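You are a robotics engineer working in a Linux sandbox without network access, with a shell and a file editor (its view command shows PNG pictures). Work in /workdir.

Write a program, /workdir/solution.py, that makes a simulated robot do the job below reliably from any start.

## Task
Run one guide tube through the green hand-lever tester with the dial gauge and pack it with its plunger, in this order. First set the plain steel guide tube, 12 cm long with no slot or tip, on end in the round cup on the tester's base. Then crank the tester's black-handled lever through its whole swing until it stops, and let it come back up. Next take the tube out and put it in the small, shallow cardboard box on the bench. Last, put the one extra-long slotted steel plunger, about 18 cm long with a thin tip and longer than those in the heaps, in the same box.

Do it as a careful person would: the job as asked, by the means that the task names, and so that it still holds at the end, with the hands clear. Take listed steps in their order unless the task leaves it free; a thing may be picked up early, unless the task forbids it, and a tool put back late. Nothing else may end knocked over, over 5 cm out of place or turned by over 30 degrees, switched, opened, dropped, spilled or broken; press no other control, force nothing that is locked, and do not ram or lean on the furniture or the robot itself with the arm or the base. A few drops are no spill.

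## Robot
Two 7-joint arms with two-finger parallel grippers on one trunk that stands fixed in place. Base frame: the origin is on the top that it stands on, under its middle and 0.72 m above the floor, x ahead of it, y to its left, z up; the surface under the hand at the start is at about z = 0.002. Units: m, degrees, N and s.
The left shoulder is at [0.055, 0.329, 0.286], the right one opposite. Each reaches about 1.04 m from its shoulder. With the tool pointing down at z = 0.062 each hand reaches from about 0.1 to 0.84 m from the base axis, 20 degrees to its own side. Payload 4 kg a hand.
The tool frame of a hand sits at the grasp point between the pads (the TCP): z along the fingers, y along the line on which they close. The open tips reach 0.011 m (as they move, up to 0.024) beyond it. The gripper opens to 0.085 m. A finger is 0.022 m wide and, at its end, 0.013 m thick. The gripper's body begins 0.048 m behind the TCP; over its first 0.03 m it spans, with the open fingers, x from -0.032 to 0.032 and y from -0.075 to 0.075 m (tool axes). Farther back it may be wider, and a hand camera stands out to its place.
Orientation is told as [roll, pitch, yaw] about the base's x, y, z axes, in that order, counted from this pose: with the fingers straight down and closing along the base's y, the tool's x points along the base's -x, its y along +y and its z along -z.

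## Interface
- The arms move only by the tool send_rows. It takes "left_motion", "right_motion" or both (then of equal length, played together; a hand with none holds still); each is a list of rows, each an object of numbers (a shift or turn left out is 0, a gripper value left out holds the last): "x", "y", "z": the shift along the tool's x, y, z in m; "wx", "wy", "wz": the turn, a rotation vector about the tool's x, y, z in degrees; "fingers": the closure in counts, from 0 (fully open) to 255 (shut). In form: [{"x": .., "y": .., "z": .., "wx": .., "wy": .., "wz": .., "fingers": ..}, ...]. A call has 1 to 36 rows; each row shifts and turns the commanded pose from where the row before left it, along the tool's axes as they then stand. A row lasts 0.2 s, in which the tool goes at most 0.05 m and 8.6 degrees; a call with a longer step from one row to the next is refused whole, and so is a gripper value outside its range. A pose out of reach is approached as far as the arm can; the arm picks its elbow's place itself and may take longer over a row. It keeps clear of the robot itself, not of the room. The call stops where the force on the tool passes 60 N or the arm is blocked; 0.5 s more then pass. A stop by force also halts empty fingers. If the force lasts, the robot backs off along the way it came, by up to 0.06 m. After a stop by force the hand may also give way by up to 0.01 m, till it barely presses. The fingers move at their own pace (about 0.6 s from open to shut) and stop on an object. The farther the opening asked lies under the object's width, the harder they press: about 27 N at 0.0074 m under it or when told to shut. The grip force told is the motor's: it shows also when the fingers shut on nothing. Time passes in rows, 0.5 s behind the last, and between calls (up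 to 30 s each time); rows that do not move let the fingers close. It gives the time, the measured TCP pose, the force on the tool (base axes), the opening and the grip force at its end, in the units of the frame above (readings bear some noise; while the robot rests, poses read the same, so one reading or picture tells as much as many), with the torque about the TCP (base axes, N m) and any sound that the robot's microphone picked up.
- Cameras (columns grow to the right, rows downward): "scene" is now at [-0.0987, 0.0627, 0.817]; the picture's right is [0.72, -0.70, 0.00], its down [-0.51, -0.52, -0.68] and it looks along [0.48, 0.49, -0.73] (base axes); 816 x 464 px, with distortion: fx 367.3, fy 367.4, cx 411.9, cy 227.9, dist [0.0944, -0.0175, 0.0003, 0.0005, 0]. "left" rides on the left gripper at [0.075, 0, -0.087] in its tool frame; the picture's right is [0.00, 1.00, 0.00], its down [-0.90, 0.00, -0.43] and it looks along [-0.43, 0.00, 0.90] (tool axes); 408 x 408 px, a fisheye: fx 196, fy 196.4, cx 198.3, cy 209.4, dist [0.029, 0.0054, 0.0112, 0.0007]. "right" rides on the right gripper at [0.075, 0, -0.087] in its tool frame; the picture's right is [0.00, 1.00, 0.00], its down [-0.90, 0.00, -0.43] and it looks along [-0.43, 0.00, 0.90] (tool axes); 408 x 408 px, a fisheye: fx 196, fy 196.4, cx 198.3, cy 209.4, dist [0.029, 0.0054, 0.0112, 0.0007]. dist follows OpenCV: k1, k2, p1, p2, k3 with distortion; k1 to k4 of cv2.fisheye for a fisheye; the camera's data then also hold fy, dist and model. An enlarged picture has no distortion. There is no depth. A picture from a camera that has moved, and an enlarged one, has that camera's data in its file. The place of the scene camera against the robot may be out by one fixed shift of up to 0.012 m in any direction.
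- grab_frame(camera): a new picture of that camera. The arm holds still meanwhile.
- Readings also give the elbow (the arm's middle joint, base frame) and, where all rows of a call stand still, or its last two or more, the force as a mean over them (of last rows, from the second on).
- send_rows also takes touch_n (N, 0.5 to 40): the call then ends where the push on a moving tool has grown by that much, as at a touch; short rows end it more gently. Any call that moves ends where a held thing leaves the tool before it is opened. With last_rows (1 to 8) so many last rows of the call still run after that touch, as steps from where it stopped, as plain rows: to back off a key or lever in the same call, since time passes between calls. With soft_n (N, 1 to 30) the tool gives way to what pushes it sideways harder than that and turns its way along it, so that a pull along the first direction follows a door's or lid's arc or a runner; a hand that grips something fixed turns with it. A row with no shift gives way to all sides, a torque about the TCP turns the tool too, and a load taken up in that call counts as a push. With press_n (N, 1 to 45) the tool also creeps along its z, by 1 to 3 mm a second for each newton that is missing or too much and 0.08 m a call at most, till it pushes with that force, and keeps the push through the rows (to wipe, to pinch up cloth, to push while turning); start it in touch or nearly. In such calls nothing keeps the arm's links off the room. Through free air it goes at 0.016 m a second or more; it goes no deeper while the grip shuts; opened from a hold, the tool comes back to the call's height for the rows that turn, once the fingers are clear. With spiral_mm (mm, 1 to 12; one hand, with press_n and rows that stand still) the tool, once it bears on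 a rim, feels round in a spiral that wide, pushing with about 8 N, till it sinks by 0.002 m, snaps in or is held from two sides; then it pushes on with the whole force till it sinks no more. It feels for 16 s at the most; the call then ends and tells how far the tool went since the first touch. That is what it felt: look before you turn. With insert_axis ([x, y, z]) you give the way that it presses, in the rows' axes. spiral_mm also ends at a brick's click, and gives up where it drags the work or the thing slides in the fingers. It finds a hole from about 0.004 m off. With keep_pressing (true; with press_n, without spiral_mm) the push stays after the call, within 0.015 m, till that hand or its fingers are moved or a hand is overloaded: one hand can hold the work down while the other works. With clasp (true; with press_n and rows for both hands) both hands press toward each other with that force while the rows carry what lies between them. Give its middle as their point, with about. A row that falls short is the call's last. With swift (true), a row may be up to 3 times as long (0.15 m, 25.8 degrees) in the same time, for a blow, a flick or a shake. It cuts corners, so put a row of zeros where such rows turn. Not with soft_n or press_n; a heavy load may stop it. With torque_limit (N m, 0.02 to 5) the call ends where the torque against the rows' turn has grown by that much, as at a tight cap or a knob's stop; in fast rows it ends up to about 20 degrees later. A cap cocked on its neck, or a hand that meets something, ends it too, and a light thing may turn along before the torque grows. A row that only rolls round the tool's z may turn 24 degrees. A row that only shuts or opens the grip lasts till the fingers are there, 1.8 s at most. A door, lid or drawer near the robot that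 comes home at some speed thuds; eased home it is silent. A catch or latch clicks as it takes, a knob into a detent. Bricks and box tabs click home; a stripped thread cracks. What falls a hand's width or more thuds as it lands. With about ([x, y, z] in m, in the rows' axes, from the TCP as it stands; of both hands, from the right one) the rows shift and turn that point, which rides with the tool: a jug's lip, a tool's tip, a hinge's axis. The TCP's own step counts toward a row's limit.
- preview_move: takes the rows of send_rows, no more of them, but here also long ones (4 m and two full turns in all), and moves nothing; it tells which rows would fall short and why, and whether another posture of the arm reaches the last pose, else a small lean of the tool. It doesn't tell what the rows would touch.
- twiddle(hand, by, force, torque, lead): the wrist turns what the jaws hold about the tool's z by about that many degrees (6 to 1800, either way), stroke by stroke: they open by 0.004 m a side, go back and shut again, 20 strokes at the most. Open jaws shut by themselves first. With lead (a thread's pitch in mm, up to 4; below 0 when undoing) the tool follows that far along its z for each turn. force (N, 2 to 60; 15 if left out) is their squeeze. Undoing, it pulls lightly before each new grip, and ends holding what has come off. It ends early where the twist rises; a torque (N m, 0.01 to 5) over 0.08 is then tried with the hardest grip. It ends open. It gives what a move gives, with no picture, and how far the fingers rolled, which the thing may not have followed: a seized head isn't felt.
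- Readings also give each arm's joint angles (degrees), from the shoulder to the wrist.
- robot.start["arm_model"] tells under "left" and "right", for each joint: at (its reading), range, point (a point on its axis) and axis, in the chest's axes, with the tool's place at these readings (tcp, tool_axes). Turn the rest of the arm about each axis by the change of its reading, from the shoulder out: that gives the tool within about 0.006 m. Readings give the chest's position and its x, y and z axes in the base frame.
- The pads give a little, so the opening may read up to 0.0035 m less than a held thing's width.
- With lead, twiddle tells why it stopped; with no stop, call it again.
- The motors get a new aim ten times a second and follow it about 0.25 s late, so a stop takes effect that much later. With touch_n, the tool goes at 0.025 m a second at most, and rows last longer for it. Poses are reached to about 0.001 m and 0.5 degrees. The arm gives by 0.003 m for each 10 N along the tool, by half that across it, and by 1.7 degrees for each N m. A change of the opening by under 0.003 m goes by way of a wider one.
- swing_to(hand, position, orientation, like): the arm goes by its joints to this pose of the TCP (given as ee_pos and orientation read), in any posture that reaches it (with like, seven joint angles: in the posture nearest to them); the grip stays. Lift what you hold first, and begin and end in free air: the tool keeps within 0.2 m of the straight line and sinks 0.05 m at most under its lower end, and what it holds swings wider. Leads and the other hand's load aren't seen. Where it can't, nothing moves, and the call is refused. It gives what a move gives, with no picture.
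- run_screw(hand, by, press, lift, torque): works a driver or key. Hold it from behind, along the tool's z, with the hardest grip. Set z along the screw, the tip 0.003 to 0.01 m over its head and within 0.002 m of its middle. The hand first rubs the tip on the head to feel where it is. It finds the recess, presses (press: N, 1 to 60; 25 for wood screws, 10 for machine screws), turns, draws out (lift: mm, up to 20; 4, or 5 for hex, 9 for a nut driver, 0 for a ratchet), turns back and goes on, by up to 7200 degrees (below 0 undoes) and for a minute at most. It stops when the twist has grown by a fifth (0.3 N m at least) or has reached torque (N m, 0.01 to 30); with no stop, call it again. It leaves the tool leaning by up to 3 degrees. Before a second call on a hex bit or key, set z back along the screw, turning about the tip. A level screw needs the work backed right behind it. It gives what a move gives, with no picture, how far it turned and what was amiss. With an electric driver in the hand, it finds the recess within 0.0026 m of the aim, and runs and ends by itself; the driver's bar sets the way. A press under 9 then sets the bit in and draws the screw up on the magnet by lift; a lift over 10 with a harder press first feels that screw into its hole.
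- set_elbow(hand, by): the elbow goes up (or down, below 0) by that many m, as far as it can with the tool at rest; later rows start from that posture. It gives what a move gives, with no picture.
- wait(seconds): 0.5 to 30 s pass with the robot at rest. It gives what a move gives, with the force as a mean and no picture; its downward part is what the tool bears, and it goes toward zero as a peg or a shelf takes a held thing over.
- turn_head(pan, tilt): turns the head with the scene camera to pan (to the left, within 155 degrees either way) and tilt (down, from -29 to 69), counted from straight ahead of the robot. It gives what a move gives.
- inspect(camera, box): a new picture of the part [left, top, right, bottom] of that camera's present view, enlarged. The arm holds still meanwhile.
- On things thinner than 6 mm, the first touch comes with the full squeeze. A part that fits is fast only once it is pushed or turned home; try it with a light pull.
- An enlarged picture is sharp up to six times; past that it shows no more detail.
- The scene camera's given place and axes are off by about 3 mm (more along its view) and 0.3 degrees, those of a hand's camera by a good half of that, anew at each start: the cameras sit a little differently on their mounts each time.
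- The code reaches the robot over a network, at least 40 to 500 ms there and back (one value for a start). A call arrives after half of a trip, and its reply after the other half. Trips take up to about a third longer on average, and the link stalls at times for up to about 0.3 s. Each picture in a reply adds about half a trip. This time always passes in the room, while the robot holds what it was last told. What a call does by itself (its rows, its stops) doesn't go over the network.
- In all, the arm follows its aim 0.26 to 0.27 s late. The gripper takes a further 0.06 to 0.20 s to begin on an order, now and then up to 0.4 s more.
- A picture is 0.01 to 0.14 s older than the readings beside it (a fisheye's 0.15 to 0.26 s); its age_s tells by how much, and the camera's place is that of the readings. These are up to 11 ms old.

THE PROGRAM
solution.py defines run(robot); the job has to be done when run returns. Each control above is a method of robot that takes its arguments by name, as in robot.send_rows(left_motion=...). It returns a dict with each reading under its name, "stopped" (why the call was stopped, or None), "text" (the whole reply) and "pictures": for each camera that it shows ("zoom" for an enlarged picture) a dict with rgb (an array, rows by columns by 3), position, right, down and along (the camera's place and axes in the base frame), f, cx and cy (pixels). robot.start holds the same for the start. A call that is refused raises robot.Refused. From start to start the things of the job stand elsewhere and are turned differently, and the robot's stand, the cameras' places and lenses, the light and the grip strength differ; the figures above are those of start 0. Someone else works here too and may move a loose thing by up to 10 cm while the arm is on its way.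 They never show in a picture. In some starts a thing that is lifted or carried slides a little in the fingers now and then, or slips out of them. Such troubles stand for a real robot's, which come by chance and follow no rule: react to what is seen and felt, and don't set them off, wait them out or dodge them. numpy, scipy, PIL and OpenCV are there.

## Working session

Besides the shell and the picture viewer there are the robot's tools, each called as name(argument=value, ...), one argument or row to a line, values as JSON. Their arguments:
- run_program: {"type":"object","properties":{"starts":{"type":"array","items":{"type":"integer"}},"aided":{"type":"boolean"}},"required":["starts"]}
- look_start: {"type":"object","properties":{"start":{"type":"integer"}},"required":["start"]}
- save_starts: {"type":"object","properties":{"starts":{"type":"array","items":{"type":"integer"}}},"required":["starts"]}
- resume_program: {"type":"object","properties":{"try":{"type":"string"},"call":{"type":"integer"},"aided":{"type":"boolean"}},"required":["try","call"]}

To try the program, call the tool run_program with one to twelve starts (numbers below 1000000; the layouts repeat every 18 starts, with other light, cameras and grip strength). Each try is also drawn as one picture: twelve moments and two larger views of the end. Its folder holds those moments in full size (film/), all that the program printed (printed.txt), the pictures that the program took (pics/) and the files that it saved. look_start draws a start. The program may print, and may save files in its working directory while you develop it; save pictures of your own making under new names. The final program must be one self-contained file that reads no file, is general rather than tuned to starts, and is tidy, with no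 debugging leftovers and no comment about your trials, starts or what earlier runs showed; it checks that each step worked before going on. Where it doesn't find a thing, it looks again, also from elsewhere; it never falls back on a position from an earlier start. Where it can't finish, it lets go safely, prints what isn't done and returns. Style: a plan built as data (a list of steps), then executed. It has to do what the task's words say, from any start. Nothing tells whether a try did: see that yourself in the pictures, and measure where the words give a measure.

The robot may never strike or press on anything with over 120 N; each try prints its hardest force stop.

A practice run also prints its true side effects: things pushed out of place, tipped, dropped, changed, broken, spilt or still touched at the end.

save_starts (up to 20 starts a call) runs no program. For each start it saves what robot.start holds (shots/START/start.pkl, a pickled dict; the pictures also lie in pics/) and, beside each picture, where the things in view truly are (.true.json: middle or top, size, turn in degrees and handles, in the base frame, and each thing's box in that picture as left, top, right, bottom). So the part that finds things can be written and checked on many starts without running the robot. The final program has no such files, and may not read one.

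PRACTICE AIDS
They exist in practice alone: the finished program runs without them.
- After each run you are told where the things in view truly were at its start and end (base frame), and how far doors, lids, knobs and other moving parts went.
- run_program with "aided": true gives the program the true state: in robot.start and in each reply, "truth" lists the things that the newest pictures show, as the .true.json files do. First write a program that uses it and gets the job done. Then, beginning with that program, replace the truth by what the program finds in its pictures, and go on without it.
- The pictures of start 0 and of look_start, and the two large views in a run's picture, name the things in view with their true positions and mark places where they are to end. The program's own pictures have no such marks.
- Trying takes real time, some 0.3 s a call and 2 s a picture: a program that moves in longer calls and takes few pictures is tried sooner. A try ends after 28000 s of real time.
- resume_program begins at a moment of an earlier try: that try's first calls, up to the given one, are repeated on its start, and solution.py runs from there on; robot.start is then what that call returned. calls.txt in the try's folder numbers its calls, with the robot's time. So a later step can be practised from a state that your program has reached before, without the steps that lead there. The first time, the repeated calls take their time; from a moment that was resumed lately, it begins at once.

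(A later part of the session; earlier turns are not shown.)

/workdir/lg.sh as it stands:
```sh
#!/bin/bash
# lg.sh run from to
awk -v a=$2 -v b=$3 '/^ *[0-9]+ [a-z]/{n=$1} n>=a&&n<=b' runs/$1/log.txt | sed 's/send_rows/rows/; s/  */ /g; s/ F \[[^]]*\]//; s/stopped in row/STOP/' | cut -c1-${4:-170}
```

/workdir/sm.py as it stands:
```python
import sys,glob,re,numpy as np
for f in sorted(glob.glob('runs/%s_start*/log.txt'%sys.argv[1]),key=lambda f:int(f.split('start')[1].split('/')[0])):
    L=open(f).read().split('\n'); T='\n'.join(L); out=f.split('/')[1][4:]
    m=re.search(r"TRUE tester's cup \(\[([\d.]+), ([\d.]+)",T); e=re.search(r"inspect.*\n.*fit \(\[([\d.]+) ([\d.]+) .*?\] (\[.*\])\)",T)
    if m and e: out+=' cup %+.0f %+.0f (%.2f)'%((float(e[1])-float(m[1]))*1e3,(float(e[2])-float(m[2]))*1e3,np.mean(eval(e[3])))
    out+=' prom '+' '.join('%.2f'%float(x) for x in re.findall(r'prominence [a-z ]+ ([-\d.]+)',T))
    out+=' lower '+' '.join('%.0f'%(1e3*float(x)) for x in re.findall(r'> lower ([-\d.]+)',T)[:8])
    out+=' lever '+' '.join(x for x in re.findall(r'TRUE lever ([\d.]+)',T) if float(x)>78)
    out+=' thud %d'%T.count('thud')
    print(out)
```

run_program(
  starts=[100,101,102,103,104,105,106,107,108,109,110,111],
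  aided=true,
)

```text
start 100: the program ran to its end; ended at 283 s after 108 calls; force stops 0; side effects: none; picture: runs/013_start100/film.png
truly, at the start (base frame, m): guide tube middle [0.341, 0.21, 0.007], turned 90.0 degrees; tester's cup top [0.36, 0.535, 0.039], turned 90.0 degrees; tester lever middle [0.303, 0.577, 0.445], turned to -0.0 degrees (shut 0.0, open 80.0); pack box top [0.644, 0.303, 0.004], turned 31.0 degrees; long plunger middle [0.23, 0.243, 0.01], turned -90.0 degrees; tester ram middle [0.36, 0.535, 0.334], slid to -0.0 (shut 0.0, open 0.06); slotted plunger middle [0.391, -0.333, 0.029], turned -85.0 degrees; slotted plunger middle [0.339, -0.295, 0.023], turned 93.0 degrees; slotted plunger middle [0.291, -0.266, 0.024], turned 178.0 degrees; slotted plunger middle [0.443, -0.258, 0.022], turned 70.0 degrees; slotted plunger middle [0.388, -0.322, 0.014], turned -3.0 degrees; slotted plunger middle [0.383, -0.341, 0.011], turned -98.0 degrees; slotted plunger middle [0.357, -0.308, 0.011], turned 93.0 degrees; slotted plunger middle [0.393, -0.426, 0.019], turned 73.0 degrees; slotted plunger middle [0.405, -0.264, 0.017], turned 59.0 degrees; slotted plunger middle [0.342, -0.25, 0.027], turned 75.0 degrees
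truly, at the end (base frame, m): guide tube middle [0.61, 0.294, 0.011], turned -26.0 degrees; tester's cup top [0.36, 0.535, 0.039], turned 90.0 degrees; tester lever middle [0.303, 0.577, 0.445], turned to -0.0 degrees (shut 0.0, open 80.0); pack box top [0.644, 0.303, 0.004], turned 31.0 degrees; long plunger middle [0.647, 0.301, 0.014], turned 97.0 degrees; small packing box middle [0.644, 0.303, 0.025], turned 31.0 degrees; punch plunger middle [0.604, 0.103, 0.014], slid to -0.0 (shut 0.0, open 0.018); spring punch middle [0.678, 0.101, 0.014], turned 89.0 degrees; punch plunger middle [0.619, 0.071, 0.014], slid to -0.0 (shut 0.0, open 0.018); spring punch middle [0.693, 0.073, 0.014], turned 91.0 degrees; punch plunger middle [0.609, 0.04, 0.014], slid to -0.0 (shut 0.0, open 0.018); spring punch middle [0.682, 0.044, 0.014], turned 93.0 degrees; oily rag middle [0.64, 0.518, 0.001]; slotted plunger middle [0.391, -0.333, 0.029], turned -85.0 degrees; spring punch middle [0.572, -0.037, 0.014], turned 92.0 degrees; clear bag middle [0.668, -0.039, 0.011]
truly, parts that move: tester lever turns from 0 (shut) to 80 (open) degrees: -0 at the start, -0 to 80 on the way, -0 at the end; tester ram slides from 0 (shut) to 60 (open) mm: -0 at the start, -0 to 58 on the way, 0 at the end; tester platen slides from 0 (shut) to 6 (open) mm: -0 at the start, -0 to 0.2 on the way, -0 at the end; punch plunger slides from 0 (shut) to 18 (open) mm: -0 at the start, -0 to -0 on the way, -0 at the end
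Done: find the tester and its cup
Done: set the guide tube on end in the cup
Done: crank the lever to its stop and let it come back up
Done: put the guide tube in the box
Done: put the long plunger in the box
Done: see that the guide tube is still in the box

start 101: the program ran to its end; ended at 299 s after 116 calls; force stops 0; side effects: none; picture: runs/013_start101/film.png
truly, at the start (base frame, m): guide tube middle [0.291, 0.26, 0.007], turned 90.0 degrees; tester's cup top [0.31, 0.585, 0.039], turned 90.0 degrees; tester lever middle [0.253, 0.627, 0.445], turned to -0.0 degrees (shut 0.0, open 80.0); pack box top [0.629, 0.365, 0.004], turned -6.0 degrees; long plunger middle [0.18, 0.293, 0.01], turned -90.0 degrees; tester ram middle [0.31, 0.585, 0.334], slid to -0.0 (shut 0.0, open 0.06); slotted plunger middle [0.341, -0.283, 0.029], turned -85.0 degrees; small striker middle [0.404, -0.325, 0.025], turned -49.0 degrees; slotted plunger middle [0.343, -0.376, 0.019], turned 73.0 degrees; small striker middle [0.469, -0.422, 0.042], turned -109.0 degrees; slotted plunger middle [0.289, -0.245, 0.023], turned 93.0 degrees; slotted plunger middle [0.338, -0.272, 0.014], turned -3.0 degrees; small striker middle [0.406, -0.341, 0.008], turned -119.0 degrees; thin tube middle [0.351, -0.331, 0.008], turned 72.0 degrees; slotted plunger middle [0.331, -0.423, 0.011], turned -55.0 degrees; slotted plunger middle [0.333, -0.291, 0.011], turned -98.0 degrees
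truly, at the end (base frame, m): guide tube middle [0.597, 0.383, 0.011], turned -63.0 degrees; tester's cup top [0.31, 0.585, 0.039], turned 90.0 degrees; tester lever middle [0.253, 0.627, 0.445], turned to -0.0 degrees (shut 0.0, open 80.0); pack box top [0.629, 0.365, 0.004], turned -6.0 degrees; long plunger middle [0.625, 0.365, 0.014], turned 134.0 degrees; small packing box middle [0.629, 0.365, 0.025], turned -6.0 degrees; oily rag middle [0.59, 0.568, 0.001]; punch plunger middle [0.554, 0.153, 0.014], slid to -0.0 (shut 0.0, open 0.018); spring punch middle [0.628, 0.151, 0.014], turned 89.0 degrees; punch plunger middle [0.569, 0.121, 0.014], slid to -0.0 (shut 0.0, open 0.018); spring punch middle [0.643, 0.123, 0.014], turned 91.0 degrees; spring punch middle [0.632, 0.094, 0.014], turned 93.0 degrees; punch plunger middle [0.559, 0.09, 0.014], slid to -0.0 (shut 0.0, open 0.018); slotted plunger middle [0.341, -0.283, 0.029], turned -85.0 degrees; small striker middle [0.404, -0.325, 0.025], turned -49.0 degrees; slotted plunger middle [0.343, -0.376, 0.019], turned 73.0 degrees
truly, parts that move: tester lever turns from 0 (shut) to 80 (open) degrees: -0 at the start, -0 to 80 on the way, -0 at the end; tester ram slides from 0 (shut) to 60 (open) mm: -0 at the start, -0 to 58 on the way, 0 at the end; tester platen slides from 0 (shut) to 6 (open) mm: -0 at the start, -0 to 0.2 on the way, -0 at the end; punch plunger slides from 0 (shut) to 18 (open) mm: -0 at the start, -0 to -0 on the way, -0 at the end
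Done: find the tester and its cup
Done: set the guide tube on end in the cup
Done: crank the lever to its stop and let it come back up
Done: put the guide tube in the box
Done: put the long plunger in the box
Done: see that the guide tube is still in the box

start 102: the program ran to its end; ended at 340 s after 122 calls; force stops 0; side effects: none; picture: runs/013_start102/film.png
truly, at the start (base frame, m): guide tube middle [0.291, 0.26, 0.007], turned 90.0 degrees; tester's cup top [0.31, 0.585, 0.039], turned 90.0 degrees; tester lever middle [0.253, 0.627, 0.445], turned to -0.0 degrees (shut 0.0, open 80.0); pack box top [0.614, 0.38, 0.004], turned 63.0 degrees; long plunger middle [0.18, 0.293, 0.01], turned -90.0 degrees; tester ram middle [0.31, 0.585, 0.334], slid to -0.0 (shut 0.0, open 0.06); slotted plunger middle [0.341, -0.283, 0.029], turned -85.0 degrees; small striker middle [0.404, -0.325, 0.025], turned -49.0 degrees; slotted plunger middle [0.343, -0.376, 0.019], turned 73.0 degrees; small striker middle [0.469, -0.422, 0.042], turned -109.0 degrees; slotted plunger middle [0.289, -0.245, 0.023], turned 93.0 degrees; slotted plunger middle [0.338, -0.272, 0.014], turned -3.0 degrees; small striker middle [0.406, -0.341, 0.008], turned -119.0 degrees; thin tube middle [0.351, -0.331, 0.008], turned 72.0 degrees; slotted plunger middle [0.331, -0.423, 0.011], turned -55.0 degrees; slotted plunger middle [0.333, -0.291, 0.011], turned -98.0 degrees
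truly, at the end (base frame, m): guide tube middle [0.642, 0.401, 0.011], turned -174.0 degrees; tester's cup top [0.31, 0.585, 0.039], turned 90.0 degrees; tester lever middle [0.253, 0.627, 0.445], turned to -0.0 degrees (shut 0.0, open 80.0); pack box top [0.616, 0.379, 0.004], turned 64.0 degrees; long plunger middle [0.616, 0.374, 0.014], turned 171.0 degrees; small packing box middle [0.616, 0.379, 0.025], turned 64.0 degrees; oily rag middle [0.59, 0.568, 0.001]; punch plunger middle [0.554, 0.153, 0.014], slid to -0.0 (shut 0.0, open 0.018); spring punch middle [0.628, 0.151, 0.014], turned 89.0 degrees; punch plunger middle [0.569, 0.121, 0.014], slid to -0.0 (shut 0.0, open 0.018); spring punch middle [0.643, 0.123, 0.014], turned 91.0 degrees; punch plunger middle [0.559, 0.09, 0.014], slid to -0.0 (shut 0.0, open 0.018); spring punch middle [0.632, 0.094, 0.014], turned 93.0 degrees; tester ram middle [0.31, 0.585, 0.334], slid to 0.0 (shut 0.0, open 0.06); slotted plunger middle [0.341, -0.283, 0.029], turned -85.0 degrees; small striker middle [0.404, -0.325, 0.025], turned -49.0 degrees
truly, parts that move: tester lever turns from 0 (shut) to 80 (open) degrees: -0 at the start, -0 to 80 on the way, -0 at the end; tester ram slides from 0 (shut) to 60 (open) mm: -0 at the start, -0 to 58 on the way, 0 at the end; tester platen slides from 0 (shut) to 6 (open) mm: -0 at the start, -0 to 0.2 on the way, -0 at the end; punch plunger slides from 0 (shut) to 18 (open) mm: -0 at the start, -0 to -0 on the way, -0 at the end
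Done: find the tester and its cup
Done: set the guide tube on end in the cup
Done: crank the lever to its stop and let it come back up
Done: put the guide tube in the box
Done: put the long plunger in the box
Done: see that the guide tube is still in the box

start 103: the program ran to its end; ended at 302 s after 117 calls; force stops 0; side effects: none; picture: runs/013_start103/film.png
truly, at the start (base frame, m): guide tube middle [0.341, 0.26, 0.007], turned 90.0 degrees; tester's cup top [0.36, 0.585, 0.039], turned 90.0 degrees; tester lever middle [0.303, 0.627, 0.445], turned to -0.0 degrees (shut 0.0, open 80.0); pack box top [0.625, 0.356, 0.004], turned -140.0 degrees; long plunger middle [0.23, 0.293, 0.01], turned -90.0 degrees; tester ram middle [0.36, 0.585, 0.334], slid to -0.0 (shut 0.0, open 0.06); slotted plunger middle [0.391, -0.283, 0.029], turned -85.0 degrees; slotted plunger middle [0.393, -0.376, 0.019], turned 73.0 degrees; slotted plunger middle [0.339, -0.245, 0.023], turned 93.0 degrees; small striker middle [0.454, -0.325, 0.025], turned -49.0 degrees; slotted plunger middle [0.383, -0.291, 0.011], turned -98.0 degrees; slotted plunger middle [0.346, -0.324, 0.011], turned -19.0 degrees; thin tube middle [0.401, -0.331, 0.008], turned 72.0 degrees; slotted plunger middle [0.388, -0.272, 0.014], turned -3.0 degrees; slotted plunger middle [0.298, -0.353, 0.011], turned 135.0 degrees; slotted plunger middle [0.381, -0.423, 0.011], turned -55.0 degrees
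truly, at the end (base frame, m): guide tube middle [0.658, 0.364, 0.011], turned 164.0 degrees; tester's cup top [0.36, 0.585, 0.039], turned 90.0 degrees; tester lever middle [0.303, 0.627, 0.445], turned to -0.0 degrees (shut 0.0, open 80.0); pack box top [0.625, 0.355, 0.004], turned -139.0 degrees; long plunger middle [0.624, 0.354, 0.014], turned 157.0 degrees; small packing box middle [0.625, 0.355, 0.025], turned -139.0 degrees; punch plunger middle [0.604, 0.153, 0.014], slid to -0.0 (shut 0.0, open 0.018); spring punch middle [0.678, 0.151, 0.014], turned 89.0 degrees; oily rag middle [0.64, 0.568, 0.001]; punch plunger middle [0.619, 0.121, 0.014], slid to -0.0 (shut 0.0, open 0.018); spring punch middle [0.693, 0.123, 0.014], turned 91.0 degrees; punch plunger middle [0.609, 0.09, 0.014], slid to -0.0 (shut 0.0, open 0.018); spring punch middle [0.682, 0.094, 0.014], turned 93.0 degrees; tester platen middle [0.36, 0.585, 0.041], slid to -0.0 (shut 0.0, open 0.006); slotted plunger middle [0.391, -0.283, 0.029], turned -85.0 degrees; slotted plunger middle [0.393, -0.376, 0.019], turned 73.0 degrees
truly, parts that move: tester lever turns from 0 (shut) to 80 (open) degrees: -0 at the start, -0 to 80 on the way, -0 at the end; tester ram slides from 0 (shut) to 60 (open) mm: -0 at the start, -0 to 58 on the way, 0 at the end; tester platen slides from 0 (shut) to 6 (open) mm: -0 at the start, -0 to 0.2 on the way, -0 at the end; punch plunger slides from 0 (shut) to 18 (open) mm: -0 at the start, -0 to -0 on the way, -0 at the end
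Done: find the tester and its cup
Done: set the guide tube on end in the cup
Done: crank the lever to its stop and let it come back up
Done: put the guide tube in the box
Done: put the long plunger in the box
Done: see that the guide tube is still in the box

start 104: the program ran to its end; ended at 315 s after 112 calls; force stops 0; side effects: none; picture: runs/013_start104/film.png
truly, at the start (base frame, m): guide tube middle [0.291, 0.31, 0.007], turned 90.0 degrees; tester's cup top [0.31, 0.635, 0.039], turned 90.0 degrees; tester lever middle [0.253, 0.677, 0.445], turned to -0.0 degrees (shut 0.0, open 80.0); pack box top [0.615, 0.446, 0.004], turned 54.0 degrees; long plunger middle [0.18, 0.343, 0.01], turned -90.0 degrees; tester ram middle [0.31, 0.635, 0.334], slid to -0.0 (shut 0.0, open 0.06); small striker middle [0.469, -0.372, 0.042], turned -109.0 degrees; small striker middle [0.404, -0.275, 0.025], turned -49.0 degrees; slotted plunger middle [0.359, -0.445, 0.04], turned 60.0 degrees; slotted plunger middle [0.341, -0.233, 0.029], turned -85.0 degrees; slotted plunger middle [0.343, -0.326, 0.019], turned 73.0 degrees; slotted plunger middle [0.331, -0.373, 0.011], turned -55.0 degrees; wide chrome muzzle middle [0.359, -0.512, 0.053], turned 156.0 degrees; small striker middle [0.406, -0.291, 0.008], turned -119.0 degrees; thin tube middle [0.351, -0.281, 0.008], turned 72.0 degrees; slotted plunger middle [0.455, -0.454, 0.027], turned -155.0 degrees
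truly, at the end (base frame, m): guide tube middle [0.643, 0.461, 0.011], turned 178.0 degrees; tester's cup top [0.31, 0.635, 0.039], turned 90.0 degrees; tester lever middle [0.253, 0.677, 0.445], turned to -0.0 degrees (shut 0.0, open 80.0); pack box top [0.615, 0.444, 0.004], turned 56.0 degrees; long plunger middle [0.618, 0.441, 0.015], turned 177.0 degrees; small packing box middle [0.615, 0.444, 0.025], turned 56.0 degrees; oily rag middle [0.59, 0.618, 0.001]; punch plunger middle [0.554, 0.203, 0.014], slid to -0.0 (shut 0.0, open 0.018); spring punch middle [0.628, 0.201, 0.014], turned 89.0 degrees; punch plunger middle [0.569, 0.171, 0.014], slid to -0.0 (shut 0.0, open 0.018); spring punch middle [0.643, 0.173, 0.014], turned 91.0 degrees; tester ram middle [0.31, 0.635, 0.334], slid to 0.0 (shut 0.0, open 0.06); punch plunger middle [0.559, 0.14, 0.014], slid to -0.0 (shut 0.0, open 0.018); spring punch middle [0.632, 0.144, 0.014], turned 93.0 degrees; small striker middle [0.469, -0.372, 0.042], turned -109.0 degrees; tester platen middle [0.31, 0.635, 0.041], slid to -0.0 (shut 0.0, open 0.006)
truly, parts that move: tester lever turns from 0 (shut) to 80 (open) degrees: -0 at the start, -0 to 80 on the way, -0 at the end; tester ram slides from 0 (shut) to 60 (open) mm: -0 at the start, -0 to 58 on the way, 0 at the end; tester platen slides from 0 (shut) to 6 (open) mm: -0 at the start, -0 to 0.2 on the way, -0 at the end; punch plunger slides from 0 (shut) to 18 (open) mm: -0 at the start, -0 to -0 on the way, -0 at the end; spring coils slides from 0 (shut) to 14 (open) mm: 0 at the start, 0 to 0 on the way, 0 at the end
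Done: find the tester and its cup
Done: set the guide tube on end in the cup
Done: crank the lever to its stop and let it come back up
Done: put the guide tube in the box
Done: put the long plunger in the box
Done: see that the guide tube is still in the box

start 105: the program ran to its end; ended at 323 s after 110 calls; force stops 0; side effects: none; picture: runs/013_start105/film.png
truly, at the start (base frame, m): guide tube middle [0.341, 0.26, 0.007], turned 90.0 degrees; tester's cup top [0.36, 0.585, 0.039], turned 90.0 degrees; tester lever middle [0.303, 0.627, 0.445], turned to -0.0 degrees (shut 0.0, open 80.0); pack box top [0.663, 0.316, 0.004], turned 57.0 degrees; long plunger middle [0.23, 0.293, 0.01], turned -90.0 degrees; tester ram middle [0.36, 0.585, 0.334], slid to -0.0 (shut 0.0, open 0.06); slotted plunger middle [0.391, -0.283, 0.029], turned -85.0 degrees; slotted plunger middle [0.393, -0.376, 0.019], turned 73.0 degrees; slotted plunger middle [0.339, -0.245, 0.023], turned 93.0 degrees; small striker middle [0.454, -0.325, 0.025], turned -49.0 degrees; slotted plunger middle [0.383, -0.291, 0.011], turned -98.0 degrees; slotted plunger middle [0.346, -0.324, 0.011], turned -19.0 degrees; thin tube middle [0.401, -0.331, 0.008], turned 72.0 degrees; slotted plunger middle [0.388, -0.272, 0.014], turned -3.0 degrees; slotted plunger middle [0.298, -0.353, 0.011], turned 135.0 degrees; slotted plunger middle [0.381, -0.423, 0.011], turned -55.0 degrees
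truly, at the end (base frame, m): guide tube middle [0.671, 0.35, 0.011], turned -65.0 degrees; tester's cup top [0.36, 0.585, 0.039], turned 90.0 degrees; tester lever middle [0.303, 0.627, 0.445], turned to -0.0 degrees (shut 0.0, open 80.0); pack box top [0.663, 0.316, 0.004], turned 57.0 degrees; long plunger middle [0.661, 0.317, 0.014], turned -74.0 degrees; small packing box middle [0.663, 0.316, 0.025], turned 57.0 degrees; punch plunger middle [0.604, 0.153, 0.014], slid to -0.0 (shut 0.0, open 0.018); spring punch middle [0.678, 0.151, 0.014], turned 89.0 degrees; punch plunger middle [0.619, 0.121, 0.014], slid to -0.0 (shut 0.0, open 0.018); spring punch middle [0.693, 0.123, 0.014], turned 91.0 degrees; punch plunger middle [0.609, 0.09, 0.014], slid to -0.0 (shut 0.0, open 0.018); spring punch middle [0.682, 0.094, 0.014], turned 93.0 degrees; oily rag middle [0.64, 0.568, 0.001]; spring punch middle [0.572, 0.013, 0.014], turned 92.0 degrees; slotted plunger middle [0.391, -0.283, 0.029], turned -85.0 degrees; clear bag middle [0.668, 0.011, 0.011]
truly, parts that move: tester lever turns from 0 (shut) to 80 (open) degrees: -0 at the start, -0 to 80 on the way, -0 at the end; tester ram slides from 0 (shut) to 60 (open) mm: -0 at the start, -0 to 58 on the way, 0 at the end; tester platen slides from 0 (shut) to 6 (open) mm: -0 at the start, -0 to 0.2 on the way, -0 at the end; punch plunger slides from 0 (shut) to 18 (open) mm: -0 at the start, -0 to -0 on the way, -0 at the end
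Done: find the tester and its cup
Done: set the guide tube on end in the cup
Done: crank the lever to its stop and let it come back up
Done: put the guide tube in the box
Done: put the long plunger in the box
Done: see that the guide tube is still in the box

start 106: the program ran to its end; ended at 352 s after 115 calls; force stops 0; side effects: none; picture: runs/013_start106/film.png
truly, at the start (base frame, m): guide tube middle [0.291, 0.26, 0.007], turned 90.0 degrees; tester's cup top [0.31, 0.585, 0.039], turned 90.0 degrees; tester lever middle [0.253, 0.627, 0.445], turned to -0.0 degrees (shut 0.0, open 80.0); pack box top [0.618, 0.265, 0.004], turned 170.0 degrees; long plunger middle [0.18, 0.293, 0.01], turned -90.0 degrees; tester ram middle [0.31, 0.585, 0.334], slid to -0.0 (shut 0.0, open 0.06); slotted plunger middle [0.341, -0.283, 0.029], turned -85.0 degrees; small striker middle [0.404, -0.325, 0.025], turned -49.0 degrees; slotted plunger middle [0.343, -0.376, 0.019], turned 73.0 degrees; small striker middle [0.469, -0.422, 0.042], turned -109.0 degrees; slotted plunger middle [0.289, -0.245, 0.023], turned 93.0 degrees; slotted plunger middle [0.338, -0.272, 0.014], turned -3.0 degrees; small striker middle [0.406, -0.341, 0.008], turned -119.0 degrees; thin tube middle [0.351, -0.331, 0.008], turned 72.0 degrees; slotted plunger middle [0.331, -0.423, 0.011], turned -55.0 degrees; slotted plunger middle [0.333, -0.291, 0.011], turned -98.0 degrees
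truly, at the end (base frame, m): guide tube middle [0.589, 0.26, 0.011], turned -133.0 degrees; tester's cup top [0.31, 0.585, 0.039], turned 90.0 degrees; tester lever middle [0.253, 0.627, 0.445], turned to -0.0 degrees (shut 0.0, open 80.0); pack box top [0.618, 0.265, 0.004], turned 170.0 degrees; long plunger middle [0.62, 0.265, 0.028], turned -133.0 degrees; small packing box middle [0.618, 0.265, 0.025], turned 170.0 degrees; spring punch middle [0.628, 0.151, 0.014], turned 89.0 degrees; punch plunger middle [0.554, 0.153, 0.014], slid to -0.0 (shut 0.0, open 0.018); punch plunger middle [0.569, 0.121, 0.014], slid to -0.0 (shut 0.0, open 0.018); spring punch middle [0.643, 0.123, 0.014], turned 91.0 degrees; spring punch middle [0.632, 0.094, 0.014], turned 93.0 degrees; punch plunger middle [0.559, 0.09, 0.014], slid to -0.0 (shut 0.0, open 0.018); oily rag middle [0.59, 0.568, 0.001]; clear bag middle [0.618, 0.011, 0.011]; spring punch middle [0.522, 0.013, 0.014], turned 92.0 degrees; slotted plunger middle [0.341, -0.283, 0.029], turned -85.0 degrees
truly, parts that move: tester lever turns from 0 (shut) to 80 (open) degrees: -0 at the start, -0 to 80 on the way, -0 at the end; tester ram slides from 0 (shut) to 60 (open) mm: -0 at the start, -0 to -0 on the way, -0 at the end; tester platen slides from 0 (shut) to 6 (open) mm: -0 at the start, -0 to 0.2 on the way, -0 at the end; punch plunger slides from 0 (shut) to 18 (open) mm: -0 at the start, -0 to -0 on the way, -0 at the end
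Done: find the tester and its cup
Done: set the guide tube on end in the cup
Done: crank the lever to its stop and let it come back up
Done: put the guide tube in the box
put the long plunger in the box: the box isn't where it was
Done: put the long plunger in the box
Done: see that the guide tube is still in the box

start 107: the program ran to its end; ended at 308 s after 116 calls; force stops 0; side effects: none; picture: runs/013_start107/film.png
truly, at the start (base frame, m): guide tube middle [0.291, 0.26, 0.007], turned 90.0 degrees; tester's cup top [0.31, 0.585, 0.039], turned 90.0 degrees; tester lever middle [0.253, 0.627, 0.445], turned to -0.0 degrees (shut 0.0, open 80.0); pack box top [0.634, 0.342, 0.004], turned 83.0 degrees; long plunger middle [0.18, 0.293, 0.01], turned -90.0 degrees; tester ram middle [0.31, 0.585, 0.334], slid to -0.0 (shut 0.0, open 0.06); slotted plunger middle [0.341, -0.283, 0.029], turned -85.0 degrees; small striker middle [0.404, -0.325, 0.025], turned -49.0 degrees; slotted plunger middle [0.343, -0.376, 0.019], turned 73.0 degrees; small striker middle [0.469, -0.422, 0.042], turned -109.0 degrees; slotted plunger middle [0.289, -0.245, 0.023], turned 93.0 degrees; slotted plunger middle [0.338, -0.272, 0.014], turned -3.0 degrees; small striker middle [0.406, -0.341, 0.008], turned -119.0 degrees; thin tube middle [0.351, -0.331, 0.008], turned 72.0 degrees; slotted plunger middle [0.331, -0.423, 0.011], turned -55.0 degrees; slotted plunger middle [0.333, -0.291, 0.011], turned -98.0 degrees
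truly, at the end (base frame, m): guide tube middle [0.623, 0.374, 0.011], turned 138.0 degrees; tester's cup top [0.31, 0.585, 0.039], turned 90.0 degrees; tester lever middle [0.253, 0.627, 0.445], turned to -0.0 degrees (shut 0.0, open 80.0); pack box top [0.63, 0.343, 0.004], turned 81.0 degrees; long plunger middle [0.626, 0.348, 0.014], turned -37.0 degrees; small packing box middle [0.63, 0.343, 0.025], turned 81.0 degrees; punch plunger middle [0.554, 0.153, 0.014], slid to -0.0 (shut 0.0, open 0.018); spring punch middle [0.628, 0.151, 0.014], turned 89.0 degrees; punch plunger middle [0.569, 0.121, 0.014], slid to -0.0 (shut 0.0, open 0.018); spring punch middle [0.643, 0.123, 0.014], turned 91.0 degrees; oily rag middle [0.59, 0.568, 0.001]; spring punch middle [0.632, 0.094, 0.014], turned 93.0 degrees; punch plunger middle [0.559, 0.09, 0.014], slid to -0.0 (shut 0.0, open 0.018); slotted plunger middle [0.341, -0.283, 0.029], turned -85.0 degrees; small striker middle [0.404, -0.325, 0.025], turned -49.0 degrees; slotted plunger middle [0.343, -0.376, 0.019], turned 73.0 degrees
truly, parts that move: tester lever turns from 0 (shut) to 80 (open) degrees: -0 at the start, -0 to 80 on the way, -0 at the end; tester ram slides from 0 (shut) to 60 (open) mm: -0 at the start, -0 to -0 on the way, -0 at the end; tester platen slides from 0 (shut) to 6 (open) mm: -0 at the start, -0 to 0.2 on the way, -0 at the end; punch plunger slides from 0 (shut) to 18 (open) mm: -0 at the start, -0 to -0 on the way, -0 at the end
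Done: find the tester and its cup
Done: set the guide tube on end in the cup
Done: crank the lever to its stop and let it come back up
Done: put the guide tube in the box
Done: put the long plunger in the box
Done: see that the guide tube is still in the box

start 108: the program ran to its end; ended at 314 s after 112 calls; force stops 0; side effects: none; picture: runs/013_start108/film.png
truly, at the start (base frame, m): guide tube middle [0.291, 0.21, 0.007], turned 90.0 degrees; tester's cup top [0.31, 0.535, 0.039], turned 90.0 degrees; tester lever middle [0.253, 0.577, 0.445], turned to -0.0 degrees (shut 0.0, open 80.0); pack box top [0.559, 0.35, 0.004], turned -112.0 degrees; long plunger middle [0.18, 0.243, 0.01], turned -90.0 degrees; tester ram middle [0.31, 0.535, 0.334], slid to -0.0 (shut 0.0, open 0.06); slotted plunger middle [0.341, -0.333, 0.029], turned -85.0 degrees; slotted plunger middle [0.289, -0.295, 0.023], turned 93.0 degrees; slotted plunger middle [0.428, -0.245, 0.028], turned 156.0 degrees; slotted plunger middle [0.393, -0.258, 0.022], turned 70.0 degrees; slotted plunger middle [0.338, -0.322, 0.014], turned -3.0 degrees; small striker middle [0.404, -0.375, 0.025], turned -49.0 degrees; slotted plunger middle [0.355, -0.264, 0.017], turned 59.0 degrees; slotted plunger middle [0.431, -0.169, 0.038], turned 73.0 degrees; slotted plunger middle [0.333, -0.341, 0.011], turned -98.0 degrees; slotted plunger middle [0.438, -0.289, 0.011], turned 11.0 degrees
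truly, at the end (base frame, m): guide tube middle [0.584, 0.368, 0.011], turned -169.0 degrees; tester's cup top [0.31, 0.535, 0.039], turned 90.0 degrees; tester lever middle [0.253, 0.577, 0.445], turned to -0.0 degrees (shut 0.0, open 80.0); pack box top [0.56, 0.349, 0.004], turned -112.0 degrees; long plunger middle [0.56, 0.346, 0.014], turned 180.0 degrees; small packing box middle [0.56, 0.349, 0.025], turned -112.0 degrees; oily rag middle [0.59, 0.518, 0.001]; tester ram middle [0.31, 0.535, 0.334], slid to 0.0 (shut 0.0, open 0.06); punch plunger middle [0.554, 0.103, 0.014], slid to -0.0 (shut 0.0, open 0.018); tester platen middle [0.31, 0.535, 0.041], slid to -0.0 (shut 0.0, open 0.006); spring punch middle [0.628, 0.101, 0.014], turned 89.0 degrees; punch plunger middle [0.569, 0.071, 0.014], slid to -0.0 (shut 0.0, open 0.018); slotted plunger middle [0.341, -0.333, 0.029], turned -85.0 degrees; spring punch middle [0.643, 0.073, 0.014], turned 91.0 degrees; punch plunger middle [0.559, 0.04, 0.014], slid to -0.0 (shut 0.0, open 0.018); slotted plunger middle [0.289, -0.295, 0.023], turned 93.0 degrees
truly, parts that move: tester lever turns from 0 (shut) to 80 (open) degrees: -0 at the start, -0 to 80 on the way, -0 at the end; tester ram slides from 0 (shut) to 60 (open) mm: -0 at the start, -0 to -0 on the way, 0 at the end; tester platen slides from 0 (shut) to 6 (open) mm: -0 at the start, -0 to 0.2 on the way, -0 at the end; punch plunger slides from 0 (shut) to 18 (open) mm: -0 at the start, -0 to -0 on the way, -0 at the end
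Done: find the tester and its cup
Done: set the guide tube on end in the cup
Done: crank the lever to its stop and let it come back up
Done: put the guide tube in the box
Done: put the long plunger in the box
Done: see that the guide tube is still in the box

start 109: the program ran to its end; ended at 317 s after 112 calls; force stops 0; side effects: none; picture: runs/013_start109/film.png
truly, at the start (base frame, m): guide tube middle [0.341, 0.31, 0.007], turned 90.0 degrees; tester's cup top [0.36, 0.635, 0.039], turned 90.0 degrees; tester lever middle [0.303, 0.677, 0.445], turned to -0.0 degrees (shut 0.0, open 80.0); pack box top [0.654, 0.417, 0.004], turned -88.0 degrees; long plunger middle [0.23, 0.343, 0.01], turned -90.0 degrees; tester ram middle [0.36, 0.635, 0.334], slid to -0.0 (shut 0.0, open 0.06); slotted plunger middle [0.393, -0.326, 0.019], turned 73.0 degrees; slotted plunger middle [0.391, -0.233, 0.029], turned -85.0 degrees; slotted plunger middle [0.409, -0.445, 0.04], turned 60.0 degrees; slotted plunger middle [0.381, -0.373, 0.011], turned -55.0 degrees; small striker middle [0.454, -0.275, 0.025], turned -49.0 degrees; wide chrome muzzle middle [0.409, -0.512, 0.053], turned 156.0 degrees; slotted plunger middle [0.298, -0.303, 0.011], turned 135.0 degrees; small striker middle [0.299, -0.369, 0.008], turned -94.0 degrees; small striker middle [0.519, -0.372, 0.042], turned -109.0 degrees; slotted plunger middle [0.346, -0.274, 0.011], turned -19.0 degrees
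truly, at the end (base frame, m): guide tube middle [0.637, 0.448, 0.011], turned 149.0 degrees; tester's cup top [0.36, 0.635, 0.039], turned 90.0 degrees; tester lever middle [0.303, 0.677, 0.445], turned to -0.0 degrees (shut 0.0, open 80.0); pack box top [0.655, 0.417, 0.004], turned -88.0 degrees; long plunger middle [0.655, 0.417, 0.014], turned -26.0 degrees; small packing box middle [0.655, 0.417, 0.025], turned -88.0 degrees; oily rag middle [0.64, 0.618, 0.001]; punch plunger middle [0.604, 0.203, 0.014], slid to -0.0 (shut 0.0, open 0.018); spring punch middle [0.678, 0.201, 0.014], turned 89.0 degrees; punch plunger middle [0.619, 0.171, 0.014], slid to -0.0 (shut 0.0, open 0.018); spring punch middle [0.693, 0.173, 0.014], turned 91.0 degrees; tester ram middle [0.36, 0.635, 0.334], slid to 0.0 (shut 0.0, open 0.06); punch plunger middle [0.609, 0.14, 0.014], slid to -0.0 (shut 0.0, open 0.018); spring punch middle [0.682, 0.144, 0.014], turned 93.0 degrees; tester platen middle [0.36, 0.635, 0.041], slid to -0.0 (shut 0.0, open 0.006); slotted plunger middle [0.393, -0.326, 0.019], turned 73.0 degrees
truly, parts that move: tester lever turns from 0 (shut) to 80 (open) degrees: -0 at the start, -0 to 80 on the way, -0 at the end; tester ram slides from 0 (shut) to 60 (open) mm: -0 at the start, -0 to 58 on the way, 0 at the end; tester platen slides from 0 (shut) to 6 (open) mm: -0 at the start, -0 to 0.2 on the way, -0 at the end; punch plunger slides from 0 (shut) to 18 (open) mm: -0 at the start, -0 to -0 on the way, -0 at the end
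Done: find the tester and its cup
Done: set the guide tube on end in the cup
Done: crank the lever to its stop and let it come back up
Done: put the guide tube in the box
Done: put the long plunger in the box
Done: see that the guide tube is still in the box

start 110: the program ran to its end; ended at 399 s after 128 calls; force stops 0; side effects: none; picture: runs/013_start110/film.png
truly, at the start (base frame, m): guide tube middle [0.291, 0.31, 0.007], turned 90.0 degrees; tester's cup top [0.31, 0.635, 0.039], turned 90.0 degrees; tester lever middle [0.253, 0.677, 0.445], turned to -0.0 degrees (shut 0.0, open 80.0); pack box top [0.572, 0.452, 0.004], turned -163.0 degrees; long plunger middle [0.18, 0.343, 0.01], turned -90.0 degrees; tester ram middle [0.31, 0.635, 0.334], slid to -0.0 (shut 0.0, open 0.06); small striker middle [0.469, -0.372, 0.042], turned -109.0 degrees; small striker middle [0.404, -0.275, 0.025], turned -49.0 degrees; slotted plunger middle [0.359, -0.445, 0.04], turned 60.0 degrees; slotted plunger middle [0.341, -0.233, 0.029], turned -85.0 degrees; slotted plunger middle [0.343, -0.326, 0.019], turned 73.0 degrees; slotted plunger middle [0.331, -0.373, 0.011], turned -55.0 degrees; wide chrome muzzle middle [0.359, -0.512, 0.053], turned 156.0 degrees; small striker middle [0.406, -0.291, 0.008], turned -119.0 degrees; thin tube middle [0.351, -0.281, 0.008], turned 72.0 degrees; slotted plunger middle [0.455, -0.454, 0.027], turned -155.0 degrees
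truly, at the end (base frame, m): guide tube middle [0.547, 0.421, 0.011], turned -107.0 degrees; tester's cup top [0.31, 0.635, 0.039], turned 90.0 degrees; tester lever middle [0.253, 0.677, 0.445], turned to -0.0 degrees (shut 0.0, open 80.0); pack box top [0.572, 0.446, 0.004], turned -163.0 degrees; long plunger middle [0.57, 0.446, 0.014], turned 72.0 degrees; small packing box middle [0.572, 0.446, 0.025], turned -163.0 degrees; punch plunger middle [0.554, 0.203, 0.014], slid to -0.0 (shut 0.0, open 0.018); spring punch middle [0.628, 0.201, 0.014], turned 89.0 degrees; oily rag middle [0.59, 0.618, 0.001]; punch plunger middle [0.569, 0.171, 0.014], slid to -0.0 (shut 0.0, open 0.018); spring punch middle [0.643, 0.173, 0.014], turned 91.0 degrees; spring punch middle [0.632, 0.144, 0.014], turned 93.0 degrees; punch plunger middle [0.559, 0.14, 0.014], slid to -0.0 (shut 0.0, open 0.018); small striker middle [0.469, -0.372, 0.042], turned -109.0 degrees; small striker middle [0.404, -0.275, 0.025], turned -49.0 degrees; slotted plunger middle [0.359, -0.445, 0.04], turned 60.0 degrees
truly, parts that move: tester lever turns from 0 (shut) to 80 (open) degrees: -0 at the start, -0 to 80 on the way, -0 at the end; tester ram slides from 0 (shut) to 60 (open) mm: -0 at the start, -0 to 58 on the way, 0 at the end; tester platen slides from 0 (shut) to 6 (open) mm: -0 at the start, -0 to 0.2 on the way, -0 at the end; punch plunger slides from 0 (shut) to 18 (open) mm: -0 at the start, -0 to -0 on the way, -0 at the end
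Done: find the tester and its cup
Done: set the guide tube on end in the cup
Done: crank the lever to its stop and let it come back up
Done: put the guide tube in the box
Done: put the long plunger in the box
Done: see that the guide tube is still in the box

start 111: the program ran to its end; ended at 308 s after 116 calls; force stops 0; side effects: none; picture: runs/013_start111/film.png
truly, at the start (base frame, m): guide tube middle [0.291, 0.26, 0.007], turned 90.0 degrees; tester's cup top [0.31, 0.585, 0.039], turned 90.0 degrees; tester lever middle [0.253, 0.627, 0.445], turned to -0.0 degrees (shut 0.0, open 80.0); pack box top [0.611, 0.28, 0.004], turned -17.0 degrees; long plunger middle [0.18, 0.293, 0.01], turned -90.0 degrees; tester ram middle [0.31, 0.585, 0.334], slid to -0.0 (shut 0.0, open 0.06); slotted plunger middle [0.341, -0.283, 0.029], turned -85.0 degrees; small striker middle [0.404, -0.325, 0.025], turned -49.0 degrees; slotted plunger middle [0.343, -0.376, 0.019], turned 73.0 degrees; small striker middle [0.469, -0.422, 0.042], turned -109.0 degrees; slotted plunger middle [0.289, -0.245, 0.023], turned 93.0 degrees; slotted plunger middle [0.338, -0.272, 0.014], turned -3.0 degrees; small striker middle [0.406, -0.341, 0.008], turned -119.0 degrees; thin tube middle [0.351, -0.331, 0.008], turned 72.0 degrees; slotted plunger middle [0.331, -0.423, 0.011], turned -55.0 degrees; slotted plunger middle [0.333, -0.291, 0.011], turned -98.0 degrees
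truly, at the end (base frame, m): guide tube middle [0.577, 0.278, 0.011], turned -141.0 degrees; tester's cup top [0.31, 0.585, 0.039], turned 90.0 degrees; tester lever middle [0.253, 0.627, 0.445], turned to -0.0 degrees (shut 0.0, open 80.0); pack box top [0.611, 0.28, 0.004], turned -18.0 degrees; long plunger middle [0.613, 0.281, 0.014], turned -106.0 degrees; small packing box middle [0.611, 0.28, 0.025], turned -18.0 degrees; punch plunger middle [0.554, 0.153, 0.014], slid to -0.0 (shut 0.0, open 0.018); spring punch middle [0.628, 0.151, 0.014], turned 89.0 degrees; punch plunger middle [0.569, 0.121, 0.014], slid to -0.0 (shut 0.0, open 0.018); spring punch middle [0.643, 0.123, 0.014], turned 91.0 degrees; punch plunger middle [0.559, 0.09, 0.014], slid to -0.0 (shut 0.0, open 0.018); spring punch middle [0.632, 0.094, 0.014], turned 93.0 degrees; oily rag middle [0.59, 0.568, 0.001]; spring punch middle [0.522, 0.013, 0.014], turned 92.0 degrees; clear bag middle [0.618, 0.011, 0.011]; slotted plunger middle [0.41, 0.047, 0.026], turned 80.0 degrees
truly, parts that move: tester lever turns from 0 (shut) to 80 (open) degrees: -0 at the start, -0 to 80 on the way, -0 at the end; tester ram slides from 0 (shut) to 60 (open) mm: -0 at the start, -0 to -0 on the way, -0 at the end; tester platen slides from 0 (shut) to 6 (open) mm: -0 at the start, -0 to 0.2 on the way, -0 at the end; punch plunger slides from 0 (shut) to 18 (open) mm: -0 at the start, -0 to -0 on the way, -0 at the end
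Done: find the tester and its cup
Done: set the guide tube on end in the cup
Done: crank the lever to its stop and let it come back up
Done: put the guide tube in the box
Done: put the long plunger in the box
Done: see that the guide tube is still in the box
```

```bash
cd /workdir; python3 sm.py 013; python3 slide.py 013; ./lg.sh 013_start106 92 112 190
```

```text
start100 cup -2 +2 (0.31) prom 1.00 0.77 0.81 1.00 lower 1 4 12 lever 78.8 80.0 80.0 thud 1
start101 cup +2 +2 (0.30) prom 1.00 0.78 0.91 1.00 lower -1 4 15 lever 78.3 79.7 80.0 80.0 thud 1
start102 cup -1 +4 (0.24) prom 1.00 0.89 0.97 1.00 lower 28 4 4 15 lever 79.0 80.0 80.0 80.0 thud 1
start103 cup -1 +3 (0.29) prom 1.00 1.09 1.09 1.00 lower -1 4 13 lever 78.6 80.0 80.0 80.0 thud 1
start104 cup +2 +1 (0.34) prom 1.00 1.08 1.09 1.00 lower -1 4 14 lever 78.5 80.0 80.0 80.0 thud 1
start105 cup +2 -0 (0.38) prom 1.00 0.76 0.93 1.00 lower -0 4 13 lever 78.3 79.9 80.0 80.0 thud 1
start106 cup -1 +1 (0.46) prom 1.00 0.92 1.05 1.00 lower -1 4 lever 78.6 80.0 80.0 80.0 thud 1
start107 cup -1 -1 (0.42) prom 1.00 0.91 1.00 1.00 lower -2 4 13 lever 78.4 79.7 80.0 80.0 thud 1
start108 cup -1 +0 (0.35) prom 1.00 0.90 1.04 1.00 lower -3 4 12 lever 78.3 79.9 80.0 thud 1
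start109 cup -1 +1 (0.36) prom 1.00 1.03 1.04 1.00 lower -2 3 16 lever 78.6 79.9 80.0 80.0 thud 1
start110 cup +0 -1 (0.34) prom 1.00 1.13 1.13 1.00 lower -1 4 0 1 lever 78.6 80.0 80.0 80.0 thud 1
start111 cup -0 +1 (0.45) prom 1.00 0.90 0.99 1.00 lower 0 4 13 lever 78.3 79.9 80.0 80.0 thud 1
start100 tube@22 d[1, 0, 0] tilt[179, 179, 180] | tube@63 d[0, -1, 0] tilt[90, 90, 90] | nger@89 d[1, 0, 0] tilt[90, 90, 90]
start101 tube@22 d[0, -1, 0] tilt[180, 180, 180] | tube@70 d[0, 0, -1] tilt[90, 90, 90] | nger@97 d[-1, 0, 0] tilt[90, 90, 90]
start102 tube@21 d[1, 0, 2] tilt[178, 178, 178] | tube@77 d[0, 0, -1] tilt[90, 90, 90] | nger@102 d[1, 0, 0] tilt[90, 90, 90]
start103 tube@23 d[1, 0, 1] tilt[180, 180, 180] | tube@70 d[0, 0, -1] tilt[90, 90, 90] | nger@97 d[0, 0, 1] tilt[90, 90, 90]
start104 tube@19 d[0, 0, -1] tilt[180, 180, 180] | tube@66 d[0, 1, -1] tilt[90, 90, 90] | nger@92 d[-3, 0, 4] tilt[90, 90, 91]
start105 tube@19 d[-1, 0, 0] tilt[180, 180, 180] | tube@63 d[0, -1, -1] tilt[90, 90, 90] | nger@89 d[-1, -1, -1] tilt[90, 90, 90]
start106 tube@21 d[-1, 0, -1] tilt[180, 180, 180] | tube@68 d[2, 0, 0] tilt[90, 90, 90] | #### put the long plunger in the box: the box isn't where it was | nger@95 d[-1, 1, -1] tilt[90, 90, 90]
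start107 tube@20 d[0, 0, 1] tilt[180, 180, 180] | tube@70 d[0, -1, 1] tilt[90, 90, 90] | nger@96 d[-1, 0, 0] tilt[90, 90, 90]
start108 tube@20 d[-1, -1, -1] tilt[179, 179, 179] | tube@65 d[0, 0, -1] tilt[90, 90, 90] | nger@91 d[-1, 0, 0] tilt[90, 90, 90]
start109 tube@20 d[-1, 0, 0] tilt[180, 180, 180] | tube@65 d[0, 0, -1] tilt[90, 90, 90] | nger@92 d[-1, 0, -1] tilt[90, 90, 90]
start110 tube@18 d[1, 1, 1] tilt[179, 180, 180] | tube@66 d[0, 0, 1] tilt[90, 90, 90] | nger@93 d[0, 1, 0] tilt[90, 90, 90] | nger@108 d[0, 0, 1] tilt[90, 89, 89]
start111 tube@20 d[0, 1, -1] tilt[179, 179, 179] | tube@70 d[1, 0, 1] tilt[92, 93, 92] | nger@95 d[0, 0, -1] tilt[90, 90, 90]
 92 rows t283.8 [0.1781, 0.2506, 0.0966] [-0.3, 40.1, -90.7] w 0.0404 q [ 34 44 -46 132 -142 -67 -24] 
 93 rows t287.7 [0.182, 0.2507, 0.0468] [0.2, 39.7, -88.9] w 0.0404 q [ 37 51 -40 133 -135 -60 -30] 
 94 rows t290.8 [0.1818, 0.2507, 0.0273] [0.2, 40.1, -88.9] w 0.0404 q [ 39 54 -38 133 -132 -58 -32] 
 95 rows t292.3 [0.1818, 0.2507, 0.0273] [0.2, 40.1, -88.9] w 0.0206 q [ 39 54 -38 133 -132 -58 -32] 
 TRUE long plunger ([0.181, 0.293, 0.01], -179.0, 90) in tool [ 0.0212 -0.0001 0.0405]
 96 rows t295.2 [0.182, 0.2505, 0.0963] [0.2, 40.0, -88.9] w 0.0206 q [ 33 44 -46 132 -142 -67 -24] 
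 TRUE long plunger ([0.182, 0.292, 0.079], -171.0, 90) in tool [0.0207 0.0007 0.0399]
 97 rows t304.2 [0.5803, 0.2528, 0.1287] [-0.1, 39.8, -161.8] w 0.0206 q [-11 42 -49 121 -78 -55 53] 
 TRUE long plunger ([0.62, 0.266, 0.111], 136.0, 90) in tool [ 0.0208 -0.0001 0.0404]
 > bring_over ([[0.62, 0.264, 0.114, 377.878, 0.0], [0.62, 0.264, 0.034, 377.878, 0.0], [0.62, 0.264, 0.014, 377.878, 0.0]] False) 1.9s
 98 grab_frame pic 19
 TRUE long plunger ([0.62, 0.266, 0.111], 135.0, 90) in tool [ 0.0208 -0.0001 0.0404]
 > search ([0.6388 0.2704 0.0000 b114.0 p0.0] 0.4024566) 0.3s
 > fit ([0.6329 0.2660 0.0000 b119.0 p0.0] [0.063, 0.125, 0.05, 0.079]) 0.1s
#### put the long plunger in the box: the box isn't where it was
 99 rows t314.9 [0.5796, 0.2522, 0.0461] [-0.1, 39.7, -162.2] w 0.0206 q [ -8 54 -44 123 -63 -60 40] STOP 24 (left hand): the force on the tool changed by as muc 
 TRUE long plunger ([0.62, 0.265, 0.029], 144.0, 90) in tool [0.0217 0.0002 0.0402]
100 rows t316.5 [0.5798, 0.2522, 0.0463] [-0.1, 39.7, -162.2] w 0.0308 q [ -8 54 -44 123 -63 -60 40] 
 TRUE long plunger ([0.62, 0.265, 0.028], -133.0, 90) in tool [0.0208 0.0002 0.041 ]
101 rows t320.9 [0.538, 0.2384, 0.0996] [-0.1, 39.7, -162.2] w 0.0308 q [ -6 45 -48 128 -72 -59 41] 
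102 swing_to t326.1 [0.5841, 0.4602, 0.831] [121.7, 62.3, -43.0] w 0.0308 q [-14 -9 -4 89 -63 -9 40] 
103 swing_to t329.3 [0.74, 0.255, 0.5245] [-14.1, 59.2, 145.3] w 0.0308 q [ -3 15 -2 77 -32 33 46] 
104 swing_to t332.5 [0.6291, 0.2469, 0.2182] [-0.2, -0.1, 120.1] w 0.0308 q [ 9 40 2 65 -1 75 53] 
105 rows t334.0 [0.6289, 0.2471, 0.218] [-0.2, 0.0, 120.1] w 0.0851 q [ 9 40 2 65 -1 75 53] 
106 grab_frame pic 20
 > search ([0.6138 0.2654 0.0000 b174.0 p0.0] 0.6217918) 0.3s
 > fit ([0.6178 0.2593 0.0000 b169.8 p0.0] [0.758, 0.665, 0.471, 0.066]) 0.1s
107 grab_frame pic 21
 > search ([0.6088 0.2683 0.0000 b15.0 p0.0] 0.487) 3.1s
 > fit ([0.6114 0.2686 0.0140 b15.6 p0.0] [0.393, 0.053, 0.022, 0.671, 0.072, 0.55, 0.322, 0.239, 0.482, 0.491, 0.622, 0.544]) 0.1s
 > spot_rod long plunger [0.6114 0.2686 0.0140 b15.6 p0.0] 3.2s
 > packed long plunger True 5.0s
#### Done: put the long plunger in the box
108 swing_to t341.0 [0.596, 0.2972, 0.2154] [0.2, 17.2, 119.8] w 0.0851 q [ -7 30 -2 86 -18 58 74] 
109 rows t342.2 [0.5962, 0.2972, 0.2149] [0.2, 17.1, 119.8] w 0.0851 q [ -7 30 -2 86 -17 58 74] 
110 grab_frame pic 22
 > search ([0.6228 0.2643 0.0000 b168.0 p0.0] 0.59434205) 0.3s
 > fit ([0.6186 0.2648 0.0000 b169.9 p0.0] [0.691, 0.757, 0.084, 0.726]) 0.1s
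111 grab_frame pic 23
 > search ([0.6156 0.2648 0.0000 b20.0 p0.0] 0.449) 3.5s
 > fit ([0.6148 0.2646 0.0140 b16.5 p0.0] [0.425, -0.022, 0.018, 0.553, 0.158, 0.37, 0.273, 0.336, 0.521, 0.527, 0.604, 0.562]) 0.1s
 > search ([0.5796 0.2678 0.0000 b140.0 p0.0] 0.349) 0.9s
 > fit ([0.5896 0.2586 0.0110 b137.5 p0.0] [0.385, 0.323, 0.167, 0.515, 0.029, 0.111, 0.186, 0.599]) 0.1s
 > spot_rod guide tube [0.5896 0.2586 0.0110 b137.5 p0.0] 4.5s
 > packed guide tube True 5.0s
112 swing_to t349.3 [0.5965, 0.3029, 0.2151] [0.2, 17.2, 119.8] w 0.0851 q [ -8 30 -2 86 -18 58 75] 
```

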